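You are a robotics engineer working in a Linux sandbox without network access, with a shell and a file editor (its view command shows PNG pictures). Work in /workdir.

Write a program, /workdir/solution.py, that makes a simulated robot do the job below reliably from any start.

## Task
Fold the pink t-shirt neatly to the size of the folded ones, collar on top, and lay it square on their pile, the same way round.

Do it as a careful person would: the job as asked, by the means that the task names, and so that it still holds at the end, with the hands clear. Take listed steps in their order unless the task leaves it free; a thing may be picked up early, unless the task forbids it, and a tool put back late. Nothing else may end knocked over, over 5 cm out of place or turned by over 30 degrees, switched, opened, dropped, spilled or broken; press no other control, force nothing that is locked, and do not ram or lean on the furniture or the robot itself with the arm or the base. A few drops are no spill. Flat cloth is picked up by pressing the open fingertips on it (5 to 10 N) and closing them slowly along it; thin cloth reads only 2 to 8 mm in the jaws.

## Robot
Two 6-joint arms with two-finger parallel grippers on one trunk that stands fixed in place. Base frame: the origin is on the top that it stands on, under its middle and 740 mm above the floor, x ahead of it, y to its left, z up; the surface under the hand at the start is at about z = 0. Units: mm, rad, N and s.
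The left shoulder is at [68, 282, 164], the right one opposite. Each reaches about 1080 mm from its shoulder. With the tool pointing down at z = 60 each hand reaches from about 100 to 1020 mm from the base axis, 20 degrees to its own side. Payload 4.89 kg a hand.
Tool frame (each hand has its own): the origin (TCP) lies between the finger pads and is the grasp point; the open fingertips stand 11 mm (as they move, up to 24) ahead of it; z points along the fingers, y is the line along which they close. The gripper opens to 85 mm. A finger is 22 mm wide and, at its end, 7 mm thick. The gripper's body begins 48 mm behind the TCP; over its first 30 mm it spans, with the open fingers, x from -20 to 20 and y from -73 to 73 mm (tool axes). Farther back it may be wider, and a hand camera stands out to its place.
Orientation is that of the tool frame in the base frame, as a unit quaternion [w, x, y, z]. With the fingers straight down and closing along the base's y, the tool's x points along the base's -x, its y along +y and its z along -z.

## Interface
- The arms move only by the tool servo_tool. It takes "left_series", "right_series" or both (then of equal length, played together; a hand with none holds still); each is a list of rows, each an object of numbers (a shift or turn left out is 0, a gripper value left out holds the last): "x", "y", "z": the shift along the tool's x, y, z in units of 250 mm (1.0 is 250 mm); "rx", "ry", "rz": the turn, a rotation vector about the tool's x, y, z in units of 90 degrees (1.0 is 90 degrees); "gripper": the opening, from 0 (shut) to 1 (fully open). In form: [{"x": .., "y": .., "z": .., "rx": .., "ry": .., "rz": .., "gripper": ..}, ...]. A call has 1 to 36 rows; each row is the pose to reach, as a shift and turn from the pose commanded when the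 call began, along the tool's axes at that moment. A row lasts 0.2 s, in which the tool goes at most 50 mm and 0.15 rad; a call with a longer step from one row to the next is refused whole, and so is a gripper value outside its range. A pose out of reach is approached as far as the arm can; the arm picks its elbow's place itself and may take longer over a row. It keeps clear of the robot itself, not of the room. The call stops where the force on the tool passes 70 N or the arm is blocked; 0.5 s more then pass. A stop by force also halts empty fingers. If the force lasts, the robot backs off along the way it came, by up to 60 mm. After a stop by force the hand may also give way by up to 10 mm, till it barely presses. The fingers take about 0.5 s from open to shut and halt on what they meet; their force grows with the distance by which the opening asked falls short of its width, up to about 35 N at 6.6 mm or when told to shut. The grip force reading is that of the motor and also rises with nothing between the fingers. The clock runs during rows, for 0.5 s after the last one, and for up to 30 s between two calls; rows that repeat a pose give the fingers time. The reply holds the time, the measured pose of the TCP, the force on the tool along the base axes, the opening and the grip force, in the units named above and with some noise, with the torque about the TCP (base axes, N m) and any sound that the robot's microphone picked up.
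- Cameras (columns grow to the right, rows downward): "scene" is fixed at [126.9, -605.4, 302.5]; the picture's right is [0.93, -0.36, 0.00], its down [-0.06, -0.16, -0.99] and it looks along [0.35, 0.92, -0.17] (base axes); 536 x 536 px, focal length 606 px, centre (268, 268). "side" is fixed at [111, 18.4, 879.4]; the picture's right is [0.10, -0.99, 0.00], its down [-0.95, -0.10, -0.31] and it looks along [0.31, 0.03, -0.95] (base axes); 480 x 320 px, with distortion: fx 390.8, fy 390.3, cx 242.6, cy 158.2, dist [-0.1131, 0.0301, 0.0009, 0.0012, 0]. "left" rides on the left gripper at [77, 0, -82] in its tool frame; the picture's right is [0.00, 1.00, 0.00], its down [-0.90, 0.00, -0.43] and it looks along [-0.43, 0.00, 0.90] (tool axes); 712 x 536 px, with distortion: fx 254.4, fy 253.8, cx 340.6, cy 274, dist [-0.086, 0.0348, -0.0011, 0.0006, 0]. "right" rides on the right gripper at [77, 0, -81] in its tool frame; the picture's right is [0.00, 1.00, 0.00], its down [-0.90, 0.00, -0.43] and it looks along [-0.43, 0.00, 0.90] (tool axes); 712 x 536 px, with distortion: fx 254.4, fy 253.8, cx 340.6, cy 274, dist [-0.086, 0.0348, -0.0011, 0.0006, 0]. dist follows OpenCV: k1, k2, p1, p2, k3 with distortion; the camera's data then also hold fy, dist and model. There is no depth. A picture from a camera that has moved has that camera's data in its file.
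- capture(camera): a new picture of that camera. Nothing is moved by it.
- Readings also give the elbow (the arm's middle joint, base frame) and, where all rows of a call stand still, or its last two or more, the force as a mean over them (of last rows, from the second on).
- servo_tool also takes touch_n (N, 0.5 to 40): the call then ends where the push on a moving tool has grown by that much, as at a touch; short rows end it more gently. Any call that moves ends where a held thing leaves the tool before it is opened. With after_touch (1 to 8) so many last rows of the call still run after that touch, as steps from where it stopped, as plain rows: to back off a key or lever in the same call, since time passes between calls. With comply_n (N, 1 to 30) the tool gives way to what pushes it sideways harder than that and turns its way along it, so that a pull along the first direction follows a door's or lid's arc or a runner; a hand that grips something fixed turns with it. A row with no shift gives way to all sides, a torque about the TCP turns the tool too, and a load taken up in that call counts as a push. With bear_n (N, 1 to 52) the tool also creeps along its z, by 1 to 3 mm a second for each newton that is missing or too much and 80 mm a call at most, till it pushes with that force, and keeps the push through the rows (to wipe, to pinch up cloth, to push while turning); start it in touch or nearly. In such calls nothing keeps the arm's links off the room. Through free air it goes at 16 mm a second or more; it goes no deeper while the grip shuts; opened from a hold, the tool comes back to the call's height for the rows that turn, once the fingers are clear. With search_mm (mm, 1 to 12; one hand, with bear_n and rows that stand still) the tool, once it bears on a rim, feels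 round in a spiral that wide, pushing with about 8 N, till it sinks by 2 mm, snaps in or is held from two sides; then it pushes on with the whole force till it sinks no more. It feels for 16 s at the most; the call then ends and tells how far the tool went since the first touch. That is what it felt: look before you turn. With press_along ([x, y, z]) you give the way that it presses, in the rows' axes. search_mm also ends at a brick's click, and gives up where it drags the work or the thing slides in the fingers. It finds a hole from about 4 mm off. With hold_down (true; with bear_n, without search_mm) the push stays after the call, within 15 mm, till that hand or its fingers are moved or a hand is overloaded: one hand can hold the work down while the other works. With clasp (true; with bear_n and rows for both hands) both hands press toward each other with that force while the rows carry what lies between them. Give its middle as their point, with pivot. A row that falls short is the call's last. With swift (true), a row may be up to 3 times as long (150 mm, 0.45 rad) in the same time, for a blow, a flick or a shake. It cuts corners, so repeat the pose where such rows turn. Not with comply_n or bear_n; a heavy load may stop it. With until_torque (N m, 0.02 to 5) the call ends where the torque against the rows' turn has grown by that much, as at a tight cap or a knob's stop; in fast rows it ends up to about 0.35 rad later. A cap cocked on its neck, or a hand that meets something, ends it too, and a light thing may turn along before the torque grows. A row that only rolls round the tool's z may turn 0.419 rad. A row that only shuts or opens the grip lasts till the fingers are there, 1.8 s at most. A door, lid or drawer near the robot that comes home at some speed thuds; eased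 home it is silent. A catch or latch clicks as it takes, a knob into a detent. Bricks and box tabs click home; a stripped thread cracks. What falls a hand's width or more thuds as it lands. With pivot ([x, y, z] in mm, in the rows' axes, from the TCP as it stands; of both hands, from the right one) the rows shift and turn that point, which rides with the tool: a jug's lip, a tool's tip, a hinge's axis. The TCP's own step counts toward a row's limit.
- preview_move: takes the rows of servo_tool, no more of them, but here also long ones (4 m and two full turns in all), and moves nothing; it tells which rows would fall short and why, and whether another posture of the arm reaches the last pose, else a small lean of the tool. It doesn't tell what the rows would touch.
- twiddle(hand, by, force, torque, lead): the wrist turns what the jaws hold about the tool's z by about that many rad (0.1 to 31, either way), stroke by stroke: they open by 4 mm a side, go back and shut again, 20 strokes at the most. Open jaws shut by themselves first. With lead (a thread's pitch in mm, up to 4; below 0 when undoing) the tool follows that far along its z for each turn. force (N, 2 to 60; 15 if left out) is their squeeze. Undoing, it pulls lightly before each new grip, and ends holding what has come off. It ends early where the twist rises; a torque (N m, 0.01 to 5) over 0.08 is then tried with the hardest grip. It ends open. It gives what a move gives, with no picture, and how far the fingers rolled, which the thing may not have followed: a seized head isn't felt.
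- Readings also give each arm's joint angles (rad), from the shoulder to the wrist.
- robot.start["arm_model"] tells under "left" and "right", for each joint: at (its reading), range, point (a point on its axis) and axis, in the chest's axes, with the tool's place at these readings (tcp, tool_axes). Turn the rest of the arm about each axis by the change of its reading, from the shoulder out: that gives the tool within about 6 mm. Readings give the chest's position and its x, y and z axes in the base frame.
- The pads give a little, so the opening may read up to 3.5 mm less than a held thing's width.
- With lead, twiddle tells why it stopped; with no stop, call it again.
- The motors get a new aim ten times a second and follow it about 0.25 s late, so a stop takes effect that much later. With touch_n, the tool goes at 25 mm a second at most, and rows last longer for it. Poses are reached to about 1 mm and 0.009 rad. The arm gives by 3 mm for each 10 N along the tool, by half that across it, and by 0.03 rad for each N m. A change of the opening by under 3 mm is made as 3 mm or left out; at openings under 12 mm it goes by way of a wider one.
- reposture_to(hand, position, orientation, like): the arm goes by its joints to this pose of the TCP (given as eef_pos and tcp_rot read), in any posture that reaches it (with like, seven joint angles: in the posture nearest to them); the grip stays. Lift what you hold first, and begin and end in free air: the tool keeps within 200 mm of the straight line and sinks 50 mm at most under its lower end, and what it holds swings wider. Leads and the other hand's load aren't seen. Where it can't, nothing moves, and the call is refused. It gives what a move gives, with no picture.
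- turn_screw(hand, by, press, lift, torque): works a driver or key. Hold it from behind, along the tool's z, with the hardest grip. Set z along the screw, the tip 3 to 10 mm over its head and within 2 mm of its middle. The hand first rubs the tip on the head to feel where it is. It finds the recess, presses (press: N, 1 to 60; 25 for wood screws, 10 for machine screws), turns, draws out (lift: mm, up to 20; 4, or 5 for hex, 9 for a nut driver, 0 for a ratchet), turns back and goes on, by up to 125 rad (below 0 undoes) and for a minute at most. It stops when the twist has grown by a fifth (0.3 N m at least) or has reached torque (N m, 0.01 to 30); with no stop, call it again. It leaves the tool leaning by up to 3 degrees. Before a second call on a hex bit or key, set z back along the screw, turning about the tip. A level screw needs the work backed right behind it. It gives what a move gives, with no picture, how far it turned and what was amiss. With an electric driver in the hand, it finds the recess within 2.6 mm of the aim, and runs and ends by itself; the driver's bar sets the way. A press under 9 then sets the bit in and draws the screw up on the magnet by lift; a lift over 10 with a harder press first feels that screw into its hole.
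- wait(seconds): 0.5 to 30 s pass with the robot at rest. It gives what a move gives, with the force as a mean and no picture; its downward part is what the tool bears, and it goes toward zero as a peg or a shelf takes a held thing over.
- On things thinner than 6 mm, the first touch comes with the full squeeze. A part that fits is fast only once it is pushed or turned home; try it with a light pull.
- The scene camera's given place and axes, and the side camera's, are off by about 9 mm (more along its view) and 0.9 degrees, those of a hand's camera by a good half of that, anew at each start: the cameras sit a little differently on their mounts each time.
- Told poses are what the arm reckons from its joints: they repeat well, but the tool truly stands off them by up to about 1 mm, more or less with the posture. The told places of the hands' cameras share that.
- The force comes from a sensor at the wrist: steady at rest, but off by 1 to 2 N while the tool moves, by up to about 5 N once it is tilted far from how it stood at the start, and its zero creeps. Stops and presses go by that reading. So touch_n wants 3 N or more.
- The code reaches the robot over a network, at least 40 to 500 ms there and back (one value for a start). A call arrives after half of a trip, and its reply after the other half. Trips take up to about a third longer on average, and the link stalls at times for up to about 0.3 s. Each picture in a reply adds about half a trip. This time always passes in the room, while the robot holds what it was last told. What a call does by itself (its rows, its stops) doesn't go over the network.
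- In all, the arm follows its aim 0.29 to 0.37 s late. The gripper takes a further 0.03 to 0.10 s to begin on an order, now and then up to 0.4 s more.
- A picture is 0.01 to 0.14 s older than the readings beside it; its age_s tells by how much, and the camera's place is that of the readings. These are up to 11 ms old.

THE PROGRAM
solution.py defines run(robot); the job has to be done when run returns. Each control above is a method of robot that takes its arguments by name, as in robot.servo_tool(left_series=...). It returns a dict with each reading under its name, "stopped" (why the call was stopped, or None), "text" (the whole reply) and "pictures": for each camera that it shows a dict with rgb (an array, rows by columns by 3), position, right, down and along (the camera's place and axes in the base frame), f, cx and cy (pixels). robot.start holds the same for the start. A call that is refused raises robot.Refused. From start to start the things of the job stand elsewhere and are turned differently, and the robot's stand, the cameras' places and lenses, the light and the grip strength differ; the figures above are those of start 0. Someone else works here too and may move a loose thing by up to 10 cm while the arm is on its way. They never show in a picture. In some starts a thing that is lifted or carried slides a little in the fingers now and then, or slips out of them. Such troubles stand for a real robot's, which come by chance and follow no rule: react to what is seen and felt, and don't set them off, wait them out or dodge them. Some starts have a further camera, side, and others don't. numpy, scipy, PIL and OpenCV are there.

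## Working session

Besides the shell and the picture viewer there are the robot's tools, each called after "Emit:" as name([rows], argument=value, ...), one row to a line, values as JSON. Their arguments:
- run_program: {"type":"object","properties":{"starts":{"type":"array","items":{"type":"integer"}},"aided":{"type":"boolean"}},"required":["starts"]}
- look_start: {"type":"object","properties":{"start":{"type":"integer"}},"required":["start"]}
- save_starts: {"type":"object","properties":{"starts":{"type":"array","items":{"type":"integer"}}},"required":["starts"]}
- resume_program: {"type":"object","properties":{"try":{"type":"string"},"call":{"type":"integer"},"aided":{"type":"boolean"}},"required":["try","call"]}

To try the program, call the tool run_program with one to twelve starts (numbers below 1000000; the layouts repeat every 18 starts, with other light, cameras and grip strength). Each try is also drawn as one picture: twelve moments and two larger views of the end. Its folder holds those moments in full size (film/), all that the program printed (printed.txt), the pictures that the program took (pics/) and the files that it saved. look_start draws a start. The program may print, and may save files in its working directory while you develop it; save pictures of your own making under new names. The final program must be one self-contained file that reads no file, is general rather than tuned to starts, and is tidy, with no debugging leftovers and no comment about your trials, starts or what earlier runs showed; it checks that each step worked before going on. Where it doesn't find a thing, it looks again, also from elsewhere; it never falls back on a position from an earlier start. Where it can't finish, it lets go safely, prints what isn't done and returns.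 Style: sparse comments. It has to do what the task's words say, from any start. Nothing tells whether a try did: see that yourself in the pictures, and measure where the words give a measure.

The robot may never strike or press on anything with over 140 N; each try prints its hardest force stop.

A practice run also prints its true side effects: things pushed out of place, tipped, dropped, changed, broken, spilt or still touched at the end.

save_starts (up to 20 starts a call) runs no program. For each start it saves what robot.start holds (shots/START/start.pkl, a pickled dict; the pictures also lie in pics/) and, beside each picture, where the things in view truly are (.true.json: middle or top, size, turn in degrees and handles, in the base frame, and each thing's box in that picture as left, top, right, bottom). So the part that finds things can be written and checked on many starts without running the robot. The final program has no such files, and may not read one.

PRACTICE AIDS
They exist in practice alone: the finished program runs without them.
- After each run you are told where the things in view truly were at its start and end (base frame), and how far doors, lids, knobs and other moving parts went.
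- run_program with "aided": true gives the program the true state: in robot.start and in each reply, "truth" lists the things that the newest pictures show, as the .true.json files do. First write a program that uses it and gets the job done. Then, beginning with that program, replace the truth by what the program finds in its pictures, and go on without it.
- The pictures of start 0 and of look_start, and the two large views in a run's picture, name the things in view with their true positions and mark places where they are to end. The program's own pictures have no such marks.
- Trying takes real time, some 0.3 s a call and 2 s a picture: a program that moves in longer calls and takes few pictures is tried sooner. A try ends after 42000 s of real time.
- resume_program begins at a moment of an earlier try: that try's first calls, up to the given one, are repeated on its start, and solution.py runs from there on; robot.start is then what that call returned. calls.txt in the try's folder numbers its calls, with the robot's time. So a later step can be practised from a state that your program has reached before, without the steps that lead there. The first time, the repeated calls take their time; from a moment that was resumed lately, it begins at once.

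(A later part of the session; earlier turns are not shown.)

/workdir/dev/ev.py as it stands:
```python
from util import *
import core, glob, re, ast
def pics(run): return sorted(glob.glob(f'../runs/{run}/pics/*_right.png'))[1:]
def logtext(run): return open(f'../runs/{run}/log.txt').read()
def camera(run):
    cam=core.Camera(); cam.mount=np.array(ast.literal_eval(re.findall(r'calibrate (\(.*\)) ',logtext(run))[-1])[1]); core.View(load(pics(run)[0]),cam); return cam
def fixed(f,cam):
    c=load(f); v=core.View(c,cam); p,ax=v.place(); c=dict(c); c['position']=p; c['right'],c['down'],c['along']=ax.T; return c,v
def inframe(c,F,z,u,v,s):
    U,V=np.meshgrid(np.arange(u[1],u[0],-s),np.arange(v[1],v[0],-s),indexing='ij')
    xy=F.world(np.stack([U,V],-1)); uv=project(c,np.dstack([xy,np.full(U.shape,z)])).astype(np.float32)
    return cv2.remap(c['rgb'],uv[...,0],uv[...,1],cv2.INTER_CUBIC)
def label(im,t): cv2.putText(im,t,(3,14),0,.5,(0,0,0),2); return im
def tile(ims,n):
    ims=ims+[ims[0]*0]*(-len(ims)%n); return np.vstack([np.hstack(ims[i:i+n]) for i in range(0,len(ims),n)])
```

```bash
cd /workdir/dev; ls; wc -l core.py; sed -n 1,330p core.py
```

```text
arm2.py
core.py
dbg.py
e1.py
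e2.py
e3.py
e4.py
ev.py
kin.py
lib0.py
res.py
sheet.py
t1.py
t10.py
t11.py
t12.py
t2.py
t3.py
t4.py
t5.py
t6.py
t7.py
t8.py
t9.py
util.py
x1.py
x2.py
619 core.py
"""Fold the pink t-shirt and lay it on the pile of folded ones.

Both hands pinch the shirt along one fold line, lift it and lay it down in a zigzag, which
turns both sides under. They pinch that strip across its middle, so that it hangs doubled,
and lay it on the pile, collar end first.

A pose is [x, y, z, yaw, lean_x, lean_y]: the fingertips, the turn about the fingers and the
way the hand leans. A pair is the left pose and the right one. Units: mm, rad, N.
"""
import cv2
import numpy as np
from scipy.ndimage import binary_fill_holes, map_coordinates
from scipy.optimize import least_squares, minimize
from scipy.spatial import cKDTree
from scipy.spatial.distance import cdist
from scipy.spatial.transform import Rotation

HANDS = ("left", "right")
UP = np.array([0.0, 0.0, 1.0])
DOWN = Rotation.from_quat([0, 1, 0, 0])
QUARTER = np.pi / 2
TIP = 24            # fingertips ahead of the TCP
CAMERA_OUT = 77     # hand camera beside the TCP
WIDE_OPEN = 85
PARK = np.array([450.0, 270, 380, 0, 0, 0])
P = dict(inset=8, h_collar=162, h_hem=162, lift_u=100, end_u=17, end_z=15, shift_v=0, v2=72, skew=0, touch=-70, op2=40)


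class Trouble(Exception):
    """A step did not work."""


class Frame:
    """A place on the table: u runs along the heading, v to its left."""

    def __init__(self, origin, heading):
        self.origin, self.heading = np.array(origin, float), heading
        c, s = np.cos(heading), np.sin(heading)
        self.axes = np.array([[c, s], [-s, c]])

    def world(self, points):
        return self.origin + np.asarray(points) @ self.axes

    def local(self, points):
        return (points - self.origin) @ self.axes.T

    def pose(self, u, v, z, turn=0.0, lean=(0, 0)):
        return np.r_[self.world([u, v]), z, self.heading + turn, lean @ self.axes]


def rotation(pose):
    swing = Rotation.from_rotvec([-pose[5], pose[4], 0])
    return swing * Rotation.from_euler("z", pose[3]) * DOWN


def backed(pair, distance):
    """The pair drawn back along its fingers."""
    return np.array([p - distance * np.r_[rotation(p).apply(UP), 0, 0, 0] for p in pair])


def resample(keys, step, ease=True):
    """Pairs along the path through the keys, at most a step apart."""
    keys = np.array(keys, float)
    legs = np.diff(keys, axis=0)
    turns = np.linalg.norm(legs[..., 3:], axis=2)
    lengths = np.maximum(np.linalg.norm(legs[..., :3], axis=2) + TIP * turns, 7.5 * step * turns)
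    ends = np.r_[0, np.cumsum(lengths.max(axis=1) + 1e-6)]
    count = max(2, int(np.ceil(ends[-1] / step * (1.5 if ease else 1))))
    t = np.arange(1, count + 1) / count
    if ease:
        t = t * t * (3 - 2 * t)
    columns = [np.interp(t * ends[-1], ends, c) for c in keys.reshape(len(keys), -1).T]
    return np.array(columns).T.reshape(count, 2, 6)


# ---------------------------------------------------------------- room for the arms

def balls(*rods):
    """Rows of x, y, z, radius that fill rods given as (from, to, radius, count)."""
    return np.vstack([np.c_[a + np.outer(np.arange(n) / (n - 1), np.subtract(b, a)), np.full(n, r)]
                      for a, b, r, n in rods])


FINGERS = balls(([0, 0, 12], [0, 0, -40], 14, 3))
GRIPPER = balls(([0, -40, -60], [0, 40, -60], 20, 5), ([77, 0, -82], [60, 0, -100], 22, 2),
                ([-35, 0, -125], [-35, 0, -145], 22, 2), ([0, 0, -95], [0, 0, -262], 40, 7))
TRUNK = balls(([0, 0, 10], [0, 0, 80], 48, 3), ([0, 0, 100], [52, 0, 100], 28, 4),
              ([25, 0, 120], [-80, 0, 570], 15, 16))


def arm_balls(side, pose):
    """The inner, middle and outer links at a pose, and how far it is beyond the joints' ranges."""
    base = np.array([60.0, 420 * side, 164])
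    axes = rotation(pose).as_matrix()
    tcp = pose[:3] - TIP * axes[:, 2]
    wrist = tcp - 242 * axes[:, 2]
    dx, dy, _ = wrist - base
    radius = np.hypot(dx, dy)
    pan = np.arctan2(dy, dx) + side * np.arcsin(134 / max(radius, 135))
    ahead = np.array([np.cos(pan), np.sin(pan), 0])
    inward = side * np.array([ahead[1], -ahead[0], 0])
    link = side * np.cross(inward, axes[:, 2])
    link /= np.linalg.norm(link)
    bend = wrist - 100 * link
    out, up = (bend - base) @ ahead, bend[2] - base[2]
    span = np.hypot(out, up)
    chord = np.clip(span, 100, 816)
    lift = np.arctan2(up, out) + np.arccos((425 ** 2 + chord ** 2 - 392 ** 2) / (850 * chord))
    elbow = base + 425 * (np.cos(lift) * ahead + np.sin(lift) * UP)
    hand = np.vstack([GRIPPER, FINGERS])
    hand[:, :3] = tcp + hand[:, :3] @ axes.T
    inner = balls((base - 150 * UP, base + 20 * UP, 62, 7),
                  (base + 38 * inward, base + 158 * inward, 60, 6),
                  (base + 138 * inward, elbow + 138 * inward, 50, 14))
    middle = balls((elbow + 27 * inward, elbow + 147 * inward, 55, 4),
                   (elbow + 7 * inward, bend - 127 * inward, 38, 12))
    outer = np.vstack([balls((bend - 147 * inward, bend, 40, 5),
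                             (bend - 10 * link, wrist + 10 * link, 40, 4)), hand])
    beyond = max(span - 795, 150 - span, 160 - radius, 300 * (abs(pan - pose[3]) - 2.9))
    return inner, middle, outer, beyond


def gap(a, b):
    return (cdist(a[:, :3], b[:, :3]) - a[:, 3, None] - b[:, 3]).min()


def crowding(pair, wall, floor=0, margin=36):
    """By how much a pair lacks the room that it should have, item by item."""
    arms = [arm_balls(side, pose) for side, pose in zip((1, -1), pair)]
    moving = [np.vstack(arm[1:3]) for arm in arms]
    lacks = [20 - gap(*moving)]
    for (inner, _, outer, beyond), links, other in zip(arms, moving, arms[::-1]):
        body = outer[:-len(FINGERS)]
        lacks += [beyond, margin - gap(outer, inner), margin - gap(links, other[0]),
                  20 - gap(links, TRUNK), floor + 10 - (body[:, 2] - body[:, 3]).min(),
                  (links[:, 0] + links[:, 3]).max() + 25 - wall,
                  (links[:, 1] + links[:, 3]).max() - 490]
    return np.maximum(lacks, 0)


def leaned(pair, wall, floor=0, margin=36):
    """The pair with the least lean and twist that give it room."""
    def changed(x):
        return pair + np.c_[np.zeros((2, 3)), x.reshape(2, 3) / [3, 1, 1]]

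    def cost(x):
        return x @ x + 0.02 * np.sum(crowding(changed(x), wall, floor, margin) ** 2)

    if not crowding(pair, wall, floor, margin).any():
        return pair
    fits = [minimize(cost, np.array(guess * 2, float), method="BFGS",
                     options=dict(maxiter=40, gtol=1e-2, eps=1e-3))
            for guess in ([0, 0, 0], [0, 0.5, 0.5], [0, 0.3, 0.9])]
    return changed(min(fits, key=lambda fit: fit.fun).x)


# ---------------------------------------------------------------- moving

class Rig:
    def __init__(self, robot):
        self.robot, self.reply = robot, robot.start
        self.yaws = np.zeros(2)
        self.wall = np.inf

    def tool(self, hand):
        w, x, y, z = self.reply[hand + "_tcp_rot"]
        return np.array(self.reply[hand + "_eef_pos"], float), Rotation.from_quat([x, y, z, w])

    def here(self):
        pair = []
        for hand, last_yaw in zip(HANDS, self.yaws):
            tcp, turn = self.tool(hand)
            back = -turn.apply(UP)
            lean = back[:2] / np.sinc(np.arccos(min(back[2], 1)) / np.pi)
            twist = (turn * rotation([0, 0, 0, last_yaw, *lean]).inv()).as_rotvec() @ back
            pair.append([*(tcp - TIP * back), last_yaw + twist, *lean])
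        return np.array(pair)

    def widths(self):
        return np.array([self.reply[hand + "_grip_width"] for hand in HANDS])

    def series(self, pairs, openings=None, hands=HANDS):
        series = {}
        for hand in hands:
            tcp, turn = self.tool(hand)
            rows = series[hand + "_series"] = []
            for i, pose in enumerate(pair[HANDS.index(hand)] for pair in pairs):
                goal = rotation(pose)
                shift = turn.inv().apply(pose[:3] - TIP * goal.apply(UP) - tcp) / 250
                spin = (turn.inv() * goal).as_rotvec() / QUARTER
                rows.append(dict(zip(("x", "y", "z", "rx", "ry", "rz"), map(float, [*shift, *spin]))))
                if openings is not None:
                    rows[-1]["gripper"] = float(np.broadcast_to(openings, len(pairs))[i] / WIDE_OPEN)
        return series

    def play(self, pairs, openings=None, hands=HANDS, **options):
        self.reply = self.robot.servo_tool(**self.series(pairs, openings, hands), **options)
        self.yaws = self.here()[:, 3] if self.reply["stopped"] else np.array(pairs[-1])[:, 3]
        if self.reply["stopped"]:
            raise Trouble(f"a move was stopped ({self.reply['stopped']})")
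        if not options and np.abs(self.here() - pairs[-1])[:, :3].max() > 10:
            raise Trouble("a hand fell short of its place")

    def follow(self, keys, step=42, opening=None, rest=0):
        pairs = list(resample([self.here(), *keys], step))
        pairs += [pairs[-1]] * rest
        for i in range(0, len(pairs), 36):
            self.play(pairs[i:i + 36], opening)

    def lack(self, keys):
        return max(crowding(pair, self.wall).max() for pair in resample(keys, 40, ease=False))

    def reaches(self, keys):
        """Whether the robot finds the path from here through the keys in reach."""
        pairs = resample([self.here(), *keys], 40, ease=False)
        picks = np.linspace(0, len(pairs) - 1, min(36, len(pairs))).round().astype(int)
        return "fall short" not in self.robot.preview_move(**self.series(pairs[picks]))["text"]

    def travel(self, goal, opening=None):
        """Take the empty hands to a pair by a way that has room."""
        here, goal = self.here(), np.array(goal, float)
        allowed = 8 + max(crowding(here, self.wall).max(), crowding(goal, self.wall).max())
        open_air = np.array([PARK, [450, -200, 380, (here[1, 3] + goal[1, 3]) / 2, 0, 0]])
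        outward = here + [150, 0, 100, 0, 0, 0]
        for via in ([], [[goal[0], here[1]]], [[here[0], goal[1]]], [outward], [open_air],
                    [outward, [PARK, outward[1]], open_air, [PARK, goal[1]]]):
            if self.lack([here, *via, goal]) <= allowed and self.reaches([*via, goal]):
                return self.follow([*via, goal], opening=opening, rest=1)
        raise Trouble("there is no clear way for the hands")

    def pinch(self, opening):
        """Press the open fingertips on the cloth and close them slowly along it."""
        hands = HANDS
        for force in (7, 9, 10):
            self.play([self.here()] * 4, opening, hands, bear_n=force)
            closing = [*np.linspace(opening, 8, 7)[1:], 0, 0]
            self.play([backed(self.here(), 0.2 * i) for i in range(1, 9)], closing, hands, bear_n=force)
            hands = [hand for hand, width in zip(HANDS, self.widths()) if width < 1.5]
            if not hands:
                return
            raised = [backed(self.here(), d)[i] if hand in hands else self.here()[i]
                      for d in (5,) for i, hand in enumerate(HANDS)]
            self.play([raised] * 2, 0, hands)
            self.play([raised] * 3, opening, hands)
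        raise Trouble("the fingers get no hold of the shirt")

    def carry(self, keys, step, rest=0):
        self.follow(keys, step, 0, rest)
        if self.widths().min() < 1.5:
            raise Trouble("the shirt slipped out of the fingers")

    def let_go(self):
        here = self.here()
        self.play([backed(here, d) for d in (0.5, 1, 2, 4, 12, 30, 60, 90)], 20)


# ---------------------------------------------------------------- seeing

def hue_mask(view, hue, spread):
    return (np.abs((view.hue - hue + 180) % 360 - 180) < spread) & view.coloured


def pink(view):
    return hue_mask(view, 325, 35)


def biggest(mask):
    """The largest patch of a mask with its holes filled, and its border as columns and rows."""
    contours, _ = cv2.findContours(mask.astype(np.uint8), cv2.RETR_EXTERNAL, cv2.CHAIN_APPROX_NONE)
    patch = np.zeros(mask.shape, np.uint8)
    if not contours:
        return patch, np.zeros((0, 2), int)
    border = max(contours, key=cv2.contourArea)
    return cv2.drawContours(patch, [border], 0, 1, cv2.FILLED), border[:, 0]


def grown(mask, pixels):
    return cv2.dilate(mask.astype(np.uint8), np.ones((2 * pixels + 1,) * 2, np.uint8)) > 0


class Camera:
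    """What is learnt about the right hand's camera: its colour cast and how it sits on its mount."""

    def __init__(self):
        self.grey = None
        self.mount = np.zeros(6)


class View:
    def __init__(self, picture, camera):
        self.picture, self.camera = picture, camera
        rgb = cv2.GaussianBlur(picture["rgb"].astype(np.float32) / 255, (3, 3), 0)
        if camera.grey is None:
            pale = (rgb.min(axis=2) > 0.65 * rgb.max(axis=2)) & (rgb.max(axis=2) > 0.3)
            camera.grey = np.median(rgb[pale], axis=0)
        self.hue, tint, light = cv2.split(cv2.cvtColor(rgb / camera.grey, cv2.COLOR_RGB2HSV))
        self.coloured = (tint > 0.27) & (light > 0.3)
        _, parts = cv2.connectedComponents(((light < 0.45) & ~self.coloured).astype(np.uint8))
        self.hidden = grown(np.isin(parts, parts[-1][parts[-1] > 0]), 9)
        self.clear = ~self.hidden
        self.clear[[0, 1, -2, -1]] = self.clear[:, [0, 1, -2, -1]] = False
        self.lens = np.array([[picture["f"], 0, picture["cx"]],
                              [0, picture.get("fy", picture["f"]), picture["cy"]], [0, 0, 1]])
        self.distortion = np.array(picture.get("dist", np.zeros(5)), float)

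    def place(self):
        axes = np.array([self.picture[k] for k in ("right", "down", "along")], float).T
        mount = self.camera.mount
        turn = Rotation.from_rotvec(mount[3:] / 500).as_matrix()
        return self.picture["position"] + axes @ mount[:3], axes @ turn

    def to_table(self, pixels, z):
        position, axes = self.place()
        flat = cv2.undistortPoints(pixels.astype(float)[:, None], self.lens, self.distortion)[:, 0]
        rays = np.c_[flat, np.ones(len(flat))] @ axes.T
        return position[:2] + rays[:, :2] * (z - position[2]) / np.minimum(rays[:, 2:], -0.05)

    def sample(self, image, points, z):
        """The values that an image of this view has at points of a level plane."""
        position, axes = self.place()
        rays = (points - position[:2]) @ axes[:2] + (z - position[2]) * axes[2]
        x, y = np.moveaxis(rays[..., :2] / np.maximum(rays[..., 2:], 1), -1, 0)
        k1, k2, p1, p2, k3 = self.distortion
        r = x * x + y * y
        scale = 1 + r * (k1 + r * (k2 + r * k3))
        column = self.lens[0, 0] * (x * scale + 2 * p1 * x * y + p2 * (r + 2 * x * x)) + self.lens[0, 2]
        row = self.lens[1, 1] * (y * scale + 2 * p2 * x * y + p1 * (r + 2 * y * y)) + self.lens[1, 2]
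        return map_coordinates(image.astype(np.float32), [row, column], order=1)

    def patch(self, colour):
```

```bash
cd /workdir/dev; sed -n 330,700p core.py
```

```text
    def patch(self, colour):
        """The pixels of a colour, with any print on it."""
        return binary_fill_holes(colour(self) | self.hidden) & self.clear

    def edge(self, colour):
        """The pixels round the largest thing of a colour, where nothing hides it."""
        _, border = biggest(self.patch(colour))
        doubtful = grown(~self.clear, 2) | grown(pink(self), 5) & (colour is not pink)
        return border[~doubtful[border[:, 1], border[:, 0]]]


def edge_misfit(views, colour):
    """A function of a height: how far each view's outline lies from the others', in pixels."""
    edges, fields = [], []
    for view in views:
        patch, _ = biggest(view.patch(colour) | view.hidden & colour(view))
        outside, inside = (cv2.distanceTransform(m, cv2.DIST_L2, 5) for m in (1 - patch, patch))
        fields.append(np.where(patch, 1 - inside, outside))
        edges.append(view.edge(colour)[::4])

    def misfit(z):
        errors = [np.zeros(1)]
        for view, edge in zip(views, edges):
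            for other, field in zip(views, fields):
                if other is not view and len(edge):
                    points = view.to_table(edge, z)
                    errors.append(other.sample(field, points, z) * other.sample(other.clear, points, z))
        return np.concatenate(errors)

    return misfit


def calibrate(views):
    """Correct the camera's mount so that the views agree on the flat shirt. True if they then do."""
    camera, misfit = views[0].camera, edge_misfit(views, pink)

    def errors(mount):
        camera.mount = mount
        return np.r_[misfit(3), mount / 4]

    fit = least_squares(errors, np.full(6, 0.1), loss="soft_l1", diff_step=1e-2, max_nfev=40)
    if np.percentile(np.abs(errors(fit.x)), 85) < 1.5 and np.abs(fit.x).max() < 20:
        return True
    camera.mount = np.zeros(6)
    return False


CELL = 1.5
GRID = np.stack(np.meshgrid(np.arange(-50, 900, CELL), np.arange(-750, 600, CELL)), axis=-1)


def top_view(views, colour, z):
    """The cells of the grid that most views show in a colour, and those that any view shows."""
    seen = [view.sample(view.clear, GRID, z) for view in views]
    votes = sum(s * view.sample(view.patch(colour), GRID, z) for s, view in zip(seen, views))
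    return votes > 0.52 * sum(seen) + 1e-3, sum(seen) > 0.5


class Garment:
    """An outline on the table, in a frame that runs from its straight end to its collar."""

    def __init__(self, points, colour, z, expected=None):
        self.colour, self.z = colour, z
        tree, middle = cKDTree(points), cv2.moments(points.astype(np.float32))
        self.area = middle["m00"]
        centre = np.array([middle["m10"], middle["m01"]]) / self.area

        def lopsided(heading):
            frame = Frame(centre, heading)
            return np.mean(tree.query(frame.world(frame.local(points[::3]) * [1, -1]))[0])

        turns = np.arange(-90, 90, 2) if expected is None else np.arange(-30, 30, 2)
        heading = min((expected or 0) + np.radians(turns), key=lopsided)
        heading = min(heading + np.radians(np.arange(-2, 2, 0.1)), key=lopsided)
        u = Frame(centre, heading).local(points)[:, 0]
        if expected is None and np.sum(u > u.max() - 10) > np.sum(u < u.min() + 10):
            heading, u = heading - np.copysign(np.pi, heading), -u
        end = np.median(u[u < u.min() + 6])
        self.frame = Frame(Frame(centre, heading).world([end, 0]), heading)
        self.outline = self.frame.local(points)
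        self.length = u.max() - end
        self.width = np.ptp(self.outline[:, 1])

    def points(self):
        return self.frame.world(self.outline)

    def sides(self, u):
        """Where its right and left edges are, that far along it."""
        v = self.outline[np.abs(self.outline[:, 0] - u) < 8, 1]
        return v.min(), v.max()

    def track(self, view):
        """The frame that fits the part of its outline in a view, or None if none does."""
        edge = view.edge(self.colour)[::3]
        if len(edge) < 30:
            return None
        points, tree = view.to_table(edge, self.z), cKDTree(self.outline)

        def frame(x):
            return Frame(self.frame.origin + x[:2], self.frame.heading + x[2] / 100)

        def errors(x):
            return tree.query(frame(x).local(points))[0]

        for shift in (np.zeros(2), points.mean(axis=0) - self.points().mean(axis=0)):
            fit = least_squares(errors, np.r_[shift, 0] + 0.5, loss="soft_l1", diff_step=0.05)
            if np.percentile(errors(fit.x), 75) < 4:
                return frame(fit.x)
        return None


def whole(mask, seen, colour, z, expected=None):
    """The largest patch of a top view as a garment, if all of it was seen."""
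    patch, border = biggest(mask)
    if patch.sum() * CELL ** 2 < 100 ** 2 or np.sum(grown(patch, 2) & ~seen) > 60:
        return None
    return Garment(GRID[border[:, 1], border[:, 0]], colour, z, expected)


def find_shirt(views, z, expected=None):
    return whole(*top_view(views, pink, z), pink, z, expected)


def find_wall(views, shirt):
    """How far ahead the plain table top reaches."""
    coloured, seen = top_view(views, lambda view: view.coloured & ~pink(view), 0)
    lane = np.abs(GRID[:, 0, 1]) < 200
    plain = (seen & ~coloured)[lane].sum(axis=0) > 0.5 * seen[lane].sum(axis=0)
    ahead = GRID[0, :, 0]
    return ahead[~plain & (ahead > shirt.points()[:, 0].max())].min(initial=ahead[-1])


def spot_pile(views, wall):
    """Roughly where the pile is, and the colour of its top shirt."""
    mask, _ = top_view(views, lambda view: view.coloured & ~pink(view), 30)
    mask &= ~top_view(views, pink, 30)[0] & (GRID[..., 0] < wall - 60) & (GRID[..., 0] > 80)
    patch, _ = biggest(cv2.erode(mask.astype(np.uint8), np.ones((31, 31), np.uint8)))
    if patch.sum() * CELL ** 2 < 70 ** 2:
        return None
    cells = GRID[patch > 0]
    view = max(views, key=lambda v: v.sample(v.clear & v.coloured, cells, 30).sum())
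    hue = np.median(view.sample(view.hue, cells, 30))
    return cells.mean(axis=0), lambda v: hue_mask(v, hue, 14)


def find_pile(views, colour):
    misfit = edge_misfit(views, colour)
    z = min(np.arange(5, 130, 1.0), key=lambda height: np.minimum(np.abs(misfit(height)), 6).mean())
    return whole(*top_view(views, colour, z), colour, z)


# ---------------------------------------------------------------- the job

class Job:
    def __init__(self, robot):
        self.robot, self.rig, self.camera = robot, Rig(robot), Camera()
        self.pile = None

    def snap(self):
        return View(self.robot.capture(camera="right")["pictures"]["right"], self.camera)

    def look(self, x, y, z, yaw):
        """A view with the right camera over a spot, and the left hand out of the way."""
        pair = np.array([PARK, Frame([x, y], yaw).pose(CAMERA_OUT, 0, z)])
        self.rig.travel(leaned(pair, self.rig.wall), WIDE_OPEN)
        return self.snap()

    def survey(self):
        """Find the spread shirt, the far end of the table and the pile."""
        for dy, z in ((0, 450), (-80, 480), (60, 420)):
            views = [self.look(500, 30 + dy, z - 30, 2.7), self.look(380, dy - 20, z, QUARTER),
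                     self.look(270, dy - 80, z, 0)]
            shirt = calibrate([*views, self.look(280, dy, 150, 0)]) and find_shirt(views, 3)
            if shirt:
                self.rig.wall = find_wall(views, shirt)
                if self.measure_pile(views):
                    return shirt
        raise Trouble("the shirt or the pile is not to be seen")

    def measure_pile(self, views):
        spotted = spot_pile(views, self.rig.wall)
        if spotted:
            (x, y), colour = spotted
            x = np.clip(x, 340, self.rig.wall - 180)
            self.pile = find_pile([self.look(x - 30, y + 70, 260, 0), self.look(x + 40, y - 50, 260, QUARTER)], colour)
        return spotted and self.pile

    def take_hold(self, garment, pair, opening):
        """Pinch a garment at a pair of poses, unless it has been moved."""
        self.rig.travel(backed(pair, 60), opening)
        now = garment.track(self.snap())
        if now is None or np.abs(now.world(garment.outline) - garment.points()).max() > 25:
            return False
        self.rig.follow([pair], 30)
        self.rig.pinch(opening)
        return True

    def side_fold_plan(self, shirt):
        """Where to pinch the spread shirt, and the legs of the zigzag."""
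        rig, line = self.rig, P["inset"] - self.pile.width / 2
        grips = np.array([shirt.length - 47, 25])
        taut = grips + [1, -1]
        hang = shirt.width / 2 - line + 6
        crest = np.array([P["h_collar"], P["h_hem"]])
        y = max(60, self.pile.points()[:, 1].max() + 130)
        strip = Frame([min(195, rig.wall - shirt.length - 40), y], 0)
        plans = []
        for turns in ([0, 0], [0, np.pi]):
            def pair(frame, v, z, lean=0.0, u=taut):
                v, z = np.broadcast_to(v, 2), np.broadcast_to(z, 2)
                return np.array([frame.pose(u[i], v[i], z[i], turns[i], (0, lean)) for i in (0, 1)])

            hold = pair(shirt.frame, line, 6, u=grips)
            legs = [[pair(shirt.frame, line + 7, 40), pair(shirt.frame, line + 69, 200), pair(strip, P["touch"], hang)],
                    [pair(strip, P["touch"] + 15, hang - 30), pair(strip, crest - 40, crest)],
                    [pair(strip, crest - 80, crest), pair(strip, -72, 14, -0.4)]]
            plans.append((rig.lack([backed(hold, 80), hold, *sum(legs, [])]), hold, legs))
        lack, hold, legs = min(plans, key=lambda plan: plan[0] + crowding(plan[1], rig.wall).sum())
        self.note = [plan[0] for plan in plans]
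        if lack > 20:
            raise Trouble("there is no room to fold the shirt")
        return hold, legs

    def fold_sides(self, shirt):
        hold, (lift, out, back) = self.side_fold_plan(shirt)
        if not self.take_hold(shirt, hold, 36):
            return False
        self.rig.carry(lift, 45)
        self.rig.carry(out, 40, rest=2)
        self.rig.carry(back, 35)
        self.rig.let_go()
        return True

    def across(self, frame, u, z, v=0):
        """The hands side by side across a garment, their cameras outward."""
        splay = max(0, 69 - P["v2"]) / 150
        return np.array([frame.pose(u + side * P["skew"], v + side * P["v2"], z, -side * QUARTER, (0, side * splay)) for side in (1, -1)])

    def laying_plan(self, first):
        """The pairs at which the doubled strip hangs over the pile's collar end and lies on it."""
        pile, rig = self.pile, self.rig
        top = pile.z + 11
        for margin in (36, 42, 50):
            hang = leaned(self.across(pile.frame, pile.length + 10, top + 210, P["shift_v"]), rig.wall, 0, margin)
            end = leaned(self.across(pile.frame, P["end_u"], top + P["end_z"], P["shift_v"]), rig.wall, top + 22, margin)
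            start = hang + (self.across(pile.frame, pile.length, top + 164) - self.across(pile.frame, pile.length + 10, top + 210))
            keys = [hang, start, end, backed(end, 90)]
            self.note = margin, rig.lack(keys), np.round(keys, 2)
            if rig.lack(keys) < 15 and rig.reaches([*first, *keys]):
                return keys[:3]
        raise Trouble("the hands cannot reach the pile")

    def stack(self, strip):
        rig, frame = self.rig, strip.frame
        u = strip.length / 2 - 8
        v = np.mean(strip.sides(u))
        hold = self.across(frame, u, 10, v)
        ahead = min(P["lift_u"], rig.wall - 110 - frame.world([u, v])[0])
        lift = [self.across(frame, u + ahead / 10, 50, v), self.across(frame, u + ahead, 250, v)]
        rig.travel(backed(hold, 60), P["op2"])
        hang, start, end = self.laying_plan(lift)
        if not self.take_hold(strip, hold, P["op2"]):
            return False
        rig.carry(lift, 40)
        for _ in range(4):
            rig.carry([hang], 45, rest=2)
            now = self.pile.track(self.snap())
            if now is None or np.abs(now.world(self.pile.outline) - self.pile.points()).max() < 9:
                break
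            self.pile.frame = now
            hang, start, end = self.laying_plan([])
        rig.carry([start, end], 35)
        rig.let_go()
        return True

    def do(self):
        shirt = self.survey()
        while not self.fold_sides(shirt):
            shirt = self.survey()
        strip = find_shirt([self.look(390, 10, 330, QUARTER)], 12, 0.0)
        self.stack(strip)
        x, y = self.pile.points().mean(axis=0)
        return find_shirt([self.look(max(x, 370), y - 20, 300, QUARTER)], self.pile.z + 25, self.pile.frame.heading)


def run(robot):
    try:
        Job(robot).do()
    except Trouble as trouble:
        print("Not done:", trouble)
```

```bash
cd /workdir/dev; cat dbg.py; echo ------; cat x2.py; echo -----; cat res.py; ls ../runs | tail -30
```

```text
# ================= dev only
import time as _time, traceback as _tb
def log(*a):
    with open("log.txt","a") as f: f.write(" ".join(str(x) for x in a)+"\n")
class Spy:
    def __init__(s,r): s._r=r; s.start=r.start; s.Refused=r.Refused; s.n=0
    def __getattr__(s,name):
        fn=getattr(s._r,name)
        def call(**kw):
            t0=_time.time(); r=fn(**kw); s.n+=1
            if name=="preview_move":
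                if "fall short" in r["text"]: log(s.n,"preview",r["text"][:300])
            elif name=="capture": log(s.n,"capture",kw["camera"]); s.truth=r.get("truth")
            else:
                log(s.n,name,len(kw.get("left_series",kw.get("right_series",[]))),kw.get("bear_n",""),"t",r["t"],"real",round(_time.time()-t0),r["stopped"] or "",*[(np.round(r[h+"_eef_pos"]).astype(int).tolist(),np.round(r[h+"_contact_force"]).astype(int).tolist(),r[h+"_grip_width"],round(r[h+"_grasp_force"])) for h in HANDS])
                extra=[l for l in r["text"].split("\n") if l.strip() and not l.startswith(("t:","left_","right_","chest","left joints","right joints"))]
                if extra: log("     ",extra)
            return r
        return call
def desc(g):
    if not g: return None
    return dict(o=g.frame.origin.round(1).tolist(),mid=g.frame.world([g.length/2,0]).round(1).tolist(),deg=round(float(np.degrees(g.frame.heading)),1),L=round(float(g.length),1),W=round(float(g.width),1),z=float(g.z))
def wrap(obj,name,show):
    fn=getattr(obj,name) if not isinstance(obj,dict) else obj[name]
    def w(*a,**k):
        t0=_time.time(); r=fn(*a,**k); log("#",name,show(r,*a),f"{_time.time()-t0:.1f}s"); return r
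    if isinstance(obj,dict): obj[name]=w
    else: setattr(obj,name,w)
G=globals()
wrap(G,"calibrate",lambda r,v:(r,v[0].camera.mount.round(1).tolist()))
wrap(G,"find_shirt",lambda r,*a:(desc(r),r and [(u,*np.round(r.sides(u)).tolist()) for u in (20,100,170,250,340) if u<r.length-10]))
wrap(G,"find_pile",lambda r,*a:desc(r))
wrap(G,"find_wall",lambda r,*a:r)
wrap(Garment,"track",lambda r,g,v:r and ((r.origin-g.frame.origin).round(1).tolist(),round(float(np.degrees(r.heading-g.frame.heading)),1)))
wrap(Job,"side_fold_plan",lambda r,j,*a:np.round(j.note).tolist())
wrap(Job,"laying_plan",lambda r,j,*a:(j.note[0],round(j.note[1]),np.round(r[0][:,3:],2).tolist(),np.round(r[2][:,3:],2).tolist()))
_run=run
def run(robot):
    try: dev(Spy(robot))
    except Exception: log(_tb.format_exc()); print(_tb.format_exc()[-300:])

LAYOUT={0:(548,-119),1:(614,-201),2:(563,-191),3:(520,-212),4:(474,2),5:(608,-152),6:(602,-248),7:(561,4),8:(548,-120),9:(523,-203),10:(542,-142),11:(545,-131),12:(682,-260),13:(560,-26),14:(628,-153),15:(605,-249),16:(552,-97),17:(535,-168)}
def layout(robot):
    p=np.array(robot.start["right_eef_pos"]); zs={0:264,8:258}
    return min(LAYOUT,key=lambda k:np.hypot(*(p[:2]-LAYOUT[k]))+abs(p[2]-zs.get(k,p[2])))
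def tell(robot,frame,tag):
    for t in getattr(robot,"truth",None) or []:
        if t["name"].startswith("pink"):
            f=lambda c:np.round(frame.local(np.array(c)[...,:2])).astype(int).tolist()
            log("# truth",tag,"corners",f(t["corners"]),"own",f(t["own_corners"]),"neck",f(t["neck"]),"top",t["top_z"])
def extra_looks(j,robot):
    x,y=j.pile.points().mean(axis=0)
    tell(robot,j.pile.frame,"packet")
    j.rig.travel(leaned(np.array([PARK,[min(x+150,j.rig.wall-200),y+170,200,-2.0+2*np.pi*0 if 0 else 0.6,0,0]]),j.rig.wall),85); j.snap()
    j.look(min(x+130,j.rig.wall-90),y-130,130,2.3); j.snap
------
def dev(robot):
    k=layout(robot)
    V=dict(A=(8,162,162,100),B=(8,150,168,100),C=(8,150,150,100),D=(8,162,162,170),E=(14,155,155,100),F=(8,162,162,20))
    name={11:"A",9:"A",15:"B",3:"B",1:"C",5:"C",0:"D",17:"D",4:"E",13:"E",16:"F",7:"F"}[k]
    P.update(zip(("inset","h_collar","h_hem","lift_u"),V[name])); log("# variant",k,name,V[name])
    j=Job(robot); st=j.stack
    def stack(strip): tell(robot,strip.frame,"strip"); return st(strip)
    j.stack=stack
    j.do(); extra_looks(j,robot)
-----
import sys
from ev import *
from kin import PILES
n=sys.argv[1]; runs=[r.split('/')[-1] for r in sorted(glob.glob(f'../runs/{n}_start*'),key=lambda r:int(r.split('start')[-1]))]
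ims=[]; obl=[]
for run in runs:
    try: L=logtext(run)
    except Exception: continue
    s=int(run.split('start')[-1]); x,y,a=PILES[s%18]; F=core.Frame([x,y],np.radians(a))
    var=re.findall(r'# variant \d+ (\w+)',L); var=var[0] if var else ''
    pk=re.findall(r'# truth packet corners (.*) own (.*) neck (.*) top (.*)',L); st=re.findall(r'# truth strip corners (.*) own',L)
    ps=pics(run); k=int(sys.argv[2]) if len(sys.argv)>2 else -3
    c,v=fixed(ps[k],camera(run)); sc=.75
    g=core.find_shirt([v],55,F.heading); pw=re.findall(r'servo_tool 8 \d+ .*\], ([\d.]+), \d+\) .*\], ([\d.]+), \d+\)',L)
    sw=re.findall(r'# find_shirt .*\[\(20, (.*?)\), \(100.*\(170, (.*?)\), \(250.*\(340, (.*?)\)',L); sw=[round(-np.subtract(*eval(t))) for t in sw[-1]] if sw else ''
    if g and pk:
        q=F.local(g.points()); w=lambda u:(lambda t:(round(t.min()),round(t.max())))(q[abs(q[:,0]-u)<8,1]) if (abs(q[:,0]-u)<8).any() else None
        print(s,var,'strip',sw,'grips',*['/'.join(p) for p in pw],'| u',round(q[:,0].min()),round(q[:,0].max()),'v',round(q[:,1].min()),round(q[:,1].max()),'W',round(np.ptp(q[:,1])),'near',w(-75),'mid',w(0),'fill',round(g.area/np.prod(np.ptp(q,axis=0)),3),'neck',pk[0][2],'top',pk[0][3],'hem',[p[1] for p in eval(pk[0][1])[:2]])
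    else: print(s,var,'no packet')
    im=inframe(c,F,58,(-125,125),(-125,125),sc)
    cv2.rectangle(im,(int(35/sc),int(25.5/sc)),(int(215/sc),int(224.5/sc)),(0,0,255),1)
    ims.append(label(im,f'{s} {var}'))
    c,v=fixed(ps[-1],camera(run)); p=np.clip(project(c,[x,y,45]).astype(int),0,535); im=np.pad(c['rgb'],((200,200),(200,200),(0,0)))[p[1]+200-120:p[1]+200+120,p[0]+200-167:p[0]+200+167]
    obl.append(label(np.ascontiguousarray(im),f'{s} {var}'))
save('../view/a.png',tile(ims,4)); save('../view/b.png',tile(obl,4))
007_start11
007_start13
007_start15
007_start3
007_start4
007_start9
008_start0
008_start1
008_start11
008_start13
008_start15
008_start16
008_start17
008_start3
008_start4
008_start5
008_start7
008_start9
009_start0
009_start1
009_start11
009_start13
009_start15
009_start16
009_start17
009_start3
009_start4
009_start5
009_start7
009_start9
```

```bash
cd /workdir/dev; python res.py 009; cat ev.py | head -60; cat kin.py | grep -n PILES | head -3; cat ../runs/009_start9/log.txt | cut -c1-260
```

```text
0 D strip [179, 167, 162] grips 3.2/3.5 8.4/8.9 | u -97 107 v -93 116 W 209 near (-84, 90) mid (-90, 109) fill 0.742 neck [188, 12] top 76.0 hem [104, -46]
1 C strip [157, 159, 152] grips 3.0/3.4 4.2/8.0 | u -99 102 v -100 93 W 193 near (-82, 81) mid (-95, 86) fill 0.763 neck [183, 4] top 78.0 hem [62, -43]
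3 B strip [177, 168, 150] grips 3.3/3.6 8.4/8.7 | u -97 106 v -113 89 W 202 near (-87, 79) mid (-102, 87) fill 0.746 neck [190, 5] top 77.0 hem [51, -90]
4 E no packet
5 C strip [166, 165, 157] grips 3.2/3.2 6.4/7.5 | u -91 107 v -107 99 W 206 near (-87, 82) mid (-96, 92) fill 0.746 neck [193, 0] top 73.0 hem [30, -80]
7 F strip [170, 169, 162] grips 3.2/3.6 7.9/7.2 | u -92 113 v -100 95 W 195 near (-86, 84) mid (-94, 92) fill 0.774 neck [195, -2] top 79.0 hem [57, -57]
9 A strip [163, 168, 163] grips 3.2/3.7 8.7/8.5 | u -97 101 v -99 98 W 197 near (-90, 82) mid (-92, 93) fill 0.76 neck [189, 2] top 75.0 hem [52, -60]
11 A strip [166, 168, 161] grips 3.1/4.4 4.8/8.2 | u -97 110 v -105 87 W 193 near (-90, 81) mid (-98, 86) fill 0.762 neck [189, -4] top 74.0 hem [37, -77]
13 E no packet
15 B strip [177, 168, 151] grips 3.2/3.6 6.0/6.0 | u -96 108 v -100 102 W 202 near (-84, 88) mid (-96, 96) fill 0.752 neck [188, 18] top 81.0 hem [81, -69]
16 F strip [171, 169, 164] grips 3.2/3.5 8.0/8.5 | u -93 108 v -105 100 W 205 near (-85, 85) mid (-97, 97) fill 0.75 neck [192, 1] top 79.0 hem [54, -75]
17 D strip [165, 168, 160] grips 3.1/3.5 8.6/5.9 | u -95 107 v -98 104 W 202 near (-86, 84) mid (-93, 99) fill 0.754 neck [191, 9] top 78.0 hem [53, -51]
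from util import *
import core, glob, re, ast
def pics(run): return sorted(glob.glob(f'../runs/{run}/pics/*_right.png'))[1:]
def logtext(run): return open(f'../runs/{run}/log.txt').read()
def camera(run):
    cam=core.Camera(); cam.mount=np.array(ast.literal_eval(re.findall(r'calibrate (\(.*\)) ',logtext(run))[-1])[1]); core.View(load(pics(run)[0]),cam); return cam
def fixed(f,cam):
    c=load(f); v=core.View(c,cam); p,ax=v.place(); c=dict(c); c['position']=p; c['right'],c['down'],c['along']=ax.T; return c,v
def inframe(c,F,z,u,v,s):
    U,V=np.meshgrid(np.arange(u[1],u[0],-s),np.arange(v[1],v[0],-s),indexing='ij')
    xy=F.world(np.stack([U,V],-1)); uv=project(c,np.dstack([xy,np.full(U.shape,z)])).astype(np.float32)
    return cv2.remap(c['rgb'],uv[...,0],uv[...,1],cv2.INTER_CUBIC)
def label(im,t): cv2.putText(im,t,(3,14),0,.5,(0,0,0),2); return im
def tile(ims,n):
    ims=ims+[ims[0]*0]*(-len(ims)%n); return np.vstack([np.hstack(ims[i:i+n]) for i in range(0,len(ims),n)])
37:PILES={0:(280,-343,4),1:(266,-321,-16),2:(402,-329,-6),3:(426,-355,-18),4:(196,-200,37),5:(472,-341,-13),6:(353,-317,11),7:(251,-269,-5),8:(343,-367,0),9:(365,-399,-30),10:(352,-380,-4),11:(282,-391,35),12:(267,-283,-7),13:(258,-242,-22),14:(264,-293,6),15:(310,-401,0),16:(326,-349,15),17:(382,-413,36)}
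# variant 9 A (8, 162, 162, 100)
2 servo_tool 32  t 7.2 real 12  ([451, 270, 404], [0, 0, -1], 85.1, 0) ([430, 63, 444], [0, 0, 0], 85.1, 0)
3 capture right
5 servo_tool 14  t 11.1 real 6  ([450, 269, 404], [0, 0, 0], 85.1, 0) ([380, 57, 474], [1, 0, 0], 85.1, 0)
6 capture right
8 servo_tool 19  t 15.8 real 7  ([450, 270, 404], [0, 0, -1], 85.1, 0) ([347, -81, 474], [0, 1, 0], 85.1, 0)
9 capture right
11 servo_tool 13  t 19.4 real 5  ([450, 270, 404], [0, 0, 0], 85.1, 0) ([357, 0, 174], [0, 0, 1], 85.1, 0)
12 capture right
# calibrate (True, [0.1, -5.3, -9.0, -4.5, 4.5, -1.4]) 0.7s
# find_shirt ({'o': [76.6, 0.1], 'mid': [271.0, 32.0], 'deg': 9.3, 'L': 394.1, 'W': 468.5, 'z': 3.0}, [(20, -149.0, 148.0), (100, -149.0, 148.0), (170, -149.0, 149.0), (250, -213.0, 214.0), (340, -178.0, 179.0)]) 0.5s
# find_wall 632.5 0.2s
14 servo_tool 14  t 24.6 real 6  ([450, 269, 404], [0, 1, 0], 85.1, 0) ([411, -325, 285], [0, 1, 0], 85.1, 0)
15 capture right
17 servo_tool 19  t 29.4 real 8  ([450, 270, 404], [0, 0, 0], 85.1, 0) ([403, -368, 284], [0, 2, 1], 85.1, 0)
18 capture right
# find_pile {'o': [282.1, -352.2], 'mid': [363.9, -399.5], 'deg': -30.0, 'L': 189.1, 'W': 173.6, 'z': 30.0} 0.3s
# side_fold_plan [8.0, 3.0] 0.0s
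20 servo_tool 21  t 34.9 real 10  ([432, -22, 110], [0, 0, 0], 36.3, 0) ([113, -75, 110], [0, 0, 0], 36.3, 0)
21 servo_tool 4  t 36.4 real 9  ([432, -21, 30], [0, 0, 0], 36.3, 0) ([114, -74, 31], [0, 1, 0], 36.3, 0)
22 capture right
# track ([-3.2, 0.1], 0.0) 0.0s
23 servo_tool 4 7 t 38.1 real 36  ([433, -22, 25], [-3, 2, 8], 36.8, 0) ([114, -74, 25], [-1, 1, 7], 36.3, 0)
24 servo_tool 8 7 t 41.8 real 178  ([433, -22, 26], [-2, -1, 6], 3.2, 18) ([114, -74, 26], [0, 0, 8], 3.7, 22)
25 servo_tool 14  t 45.3 real 218  ([543, -9, 340], [-1, 0, -1], 3.2, 19) ([218, -8, 340], [0, 1, 0], 3.7, 22)
26 servo_tool 12  t 48.4 real 195  ([543, 182, 186], [0, 0, 0], 3.2, 19) ([219, 182, 186], [1, 1, 0], 3.7, 22)
27 servo_tool 12  t 51.5 real 196  ([542, -21, 35], [0, -1, -1], 3.2, 18) ([219, -21, 36], [1, 0, 2], 3.7, 22)
28 servo_tool 8  t 54.0 real 51  ([542, -56, 118], [0, -1, -2], 20.5, 0) ([218, -56, 120], [1, 1, 1], 19.6, 0)
30 servo_tool 20  t 58.9 real 10  ([450, 270, 404], [0, 0, 0], 85.1, 0) ([390, 87, 354], [0, 1, -1], 84.9, 0)
31 capture right
# find_shirt ({'o': [195.9, 59.5], 'mid': [388.0, 59.8], 'deg': 0.1, 'L': 384.2, 'W': 168.0, 'z': 12.0}, [(20, -82.0, 81.0), (100, -82.0, 83.0), (170, -84.0, 84.0), (250, -82.0, 81.0), (340, -81.0, 82.0)]) 0.2s
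# truth strip corners [[365, 81], [-4, 81], [0, -83], [369, -85]] own [[-4, 35], [-2, -25], [303, 55], [287, -38]] neck [378, 1] top 22.0
33 servo_tool 19  t 63.8 real 10  ([379, 131, 114], [-1, 0, 0], 40.5, 0) ([380, -13, 114], [0, 1, 0], 40.0, 0)
34 preview right hand would fall short: row 28, 30 (row 28: the arm would meet the robot's body; short by 6.0 mm and 0.0 rad; no clear posture reaches the last pose from here; it does with the tool turned by [-0.262, -0.07, 0.0] rad about the base axes)
# laying_plan (42, 5, [[-2.1, -0.17, 0.25], [1.04, -0.02, -0.02]], [[-2.1, -0.0, -0.0], [1.05, 0.06, 0.03]]) 14.6s
37 servo_tool 3  t 69.6 real 3  ([380, 131, 114], [0, 0, 0], 40.5, 0) ([381, -13, 114], [0, 1, 0], 40.0, 0)
38 servo_tool 4  t 71.1 real 13  ([380, 132, 33], [0, 0, 0], 40.5, 0) ([380, -12, 34], [0, 0, 0], 40.0, 0)
39 capture right
# track ([-5.4, -4.8], -0.2) 0.0s
40 servo_tool 4 7 t 72.8 real 42  ([380, 132, 26], [-1, 1, 6], 40.5, 1) ([380, -13, 27], [-1, 0, 4], 40.0, 0)
41 servo_tool 8 7 t 80.2 real 393  ([380, 132, 28], [1, 0, 7], 8.7, 7) ([380, -12, 28], [0, 0, 7], 8.5, 7)
42 servo_tool 10  t 82.8 real 139  ([481, 132, 272], [-1, -1, -1], 8.1, 5) ([479, -13, 272], [0, 1, 0], 8.1, 6)
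43 servo_tool 20  t 87.5 real 207  ([484, -384, 272], [0, 1, 0], 8.1, 5) ([420, -515, 275], [0, 1, 0], 8.1, 6)
44 capture right
# track None 0.0s
45 servo_tool 13  t 91.1 real 226  ([333, -299, 80], [1, 0, 0], 8.1, 5) ([261, -422, 81], [1, 1, 1], 8.1, 6)
46 servo_tool 8  t 93.6 real 108  ([332, -299, 170], [-1, 0, 0], 20.0, 0) ([266, -420, 171], [0, 1, 0], 20.0, 0)
48 servo_tool 26  t 99.6 real 16  ([450, 270, 405], [0, 0, -1], 85.1, 0) ([370, -342, 324], [0, 0, 0], 85.1, 0)
49 capture right
# find_shirt ({'o': [281.7, -356.2], 'mid': [368.8, -400.8], 'deg': -27.1, 'L': 195.7, 'W': 193.4, 'z': 60.0}, [(20, -84.0, 85.0), (100, -92.0, 91.0), (170, -95.0, 92.0)]) 0.1s
# truth packet corners [[7, 82], [4, -87], [179, -94], [175, 94]] own [[171, 52], [151, -60], [136, 40], [134, -12]] neck [189, 2] top 75.0
51 servo_tool 12  t 103.1 real 9  ([450, 270, 404], [0, 0, -1], 85.1, 0) ([432, -230, 223], [0, 0, 1], 85.1, 0)
52 capture right
54 servo_tool 21  t 108.3 real 13  ([450, 270, 404], [0, 0, -1], 85.1, 0) ([441, -472, 154], [0, 1, 0], 85.1, 0)
55 capture right
```

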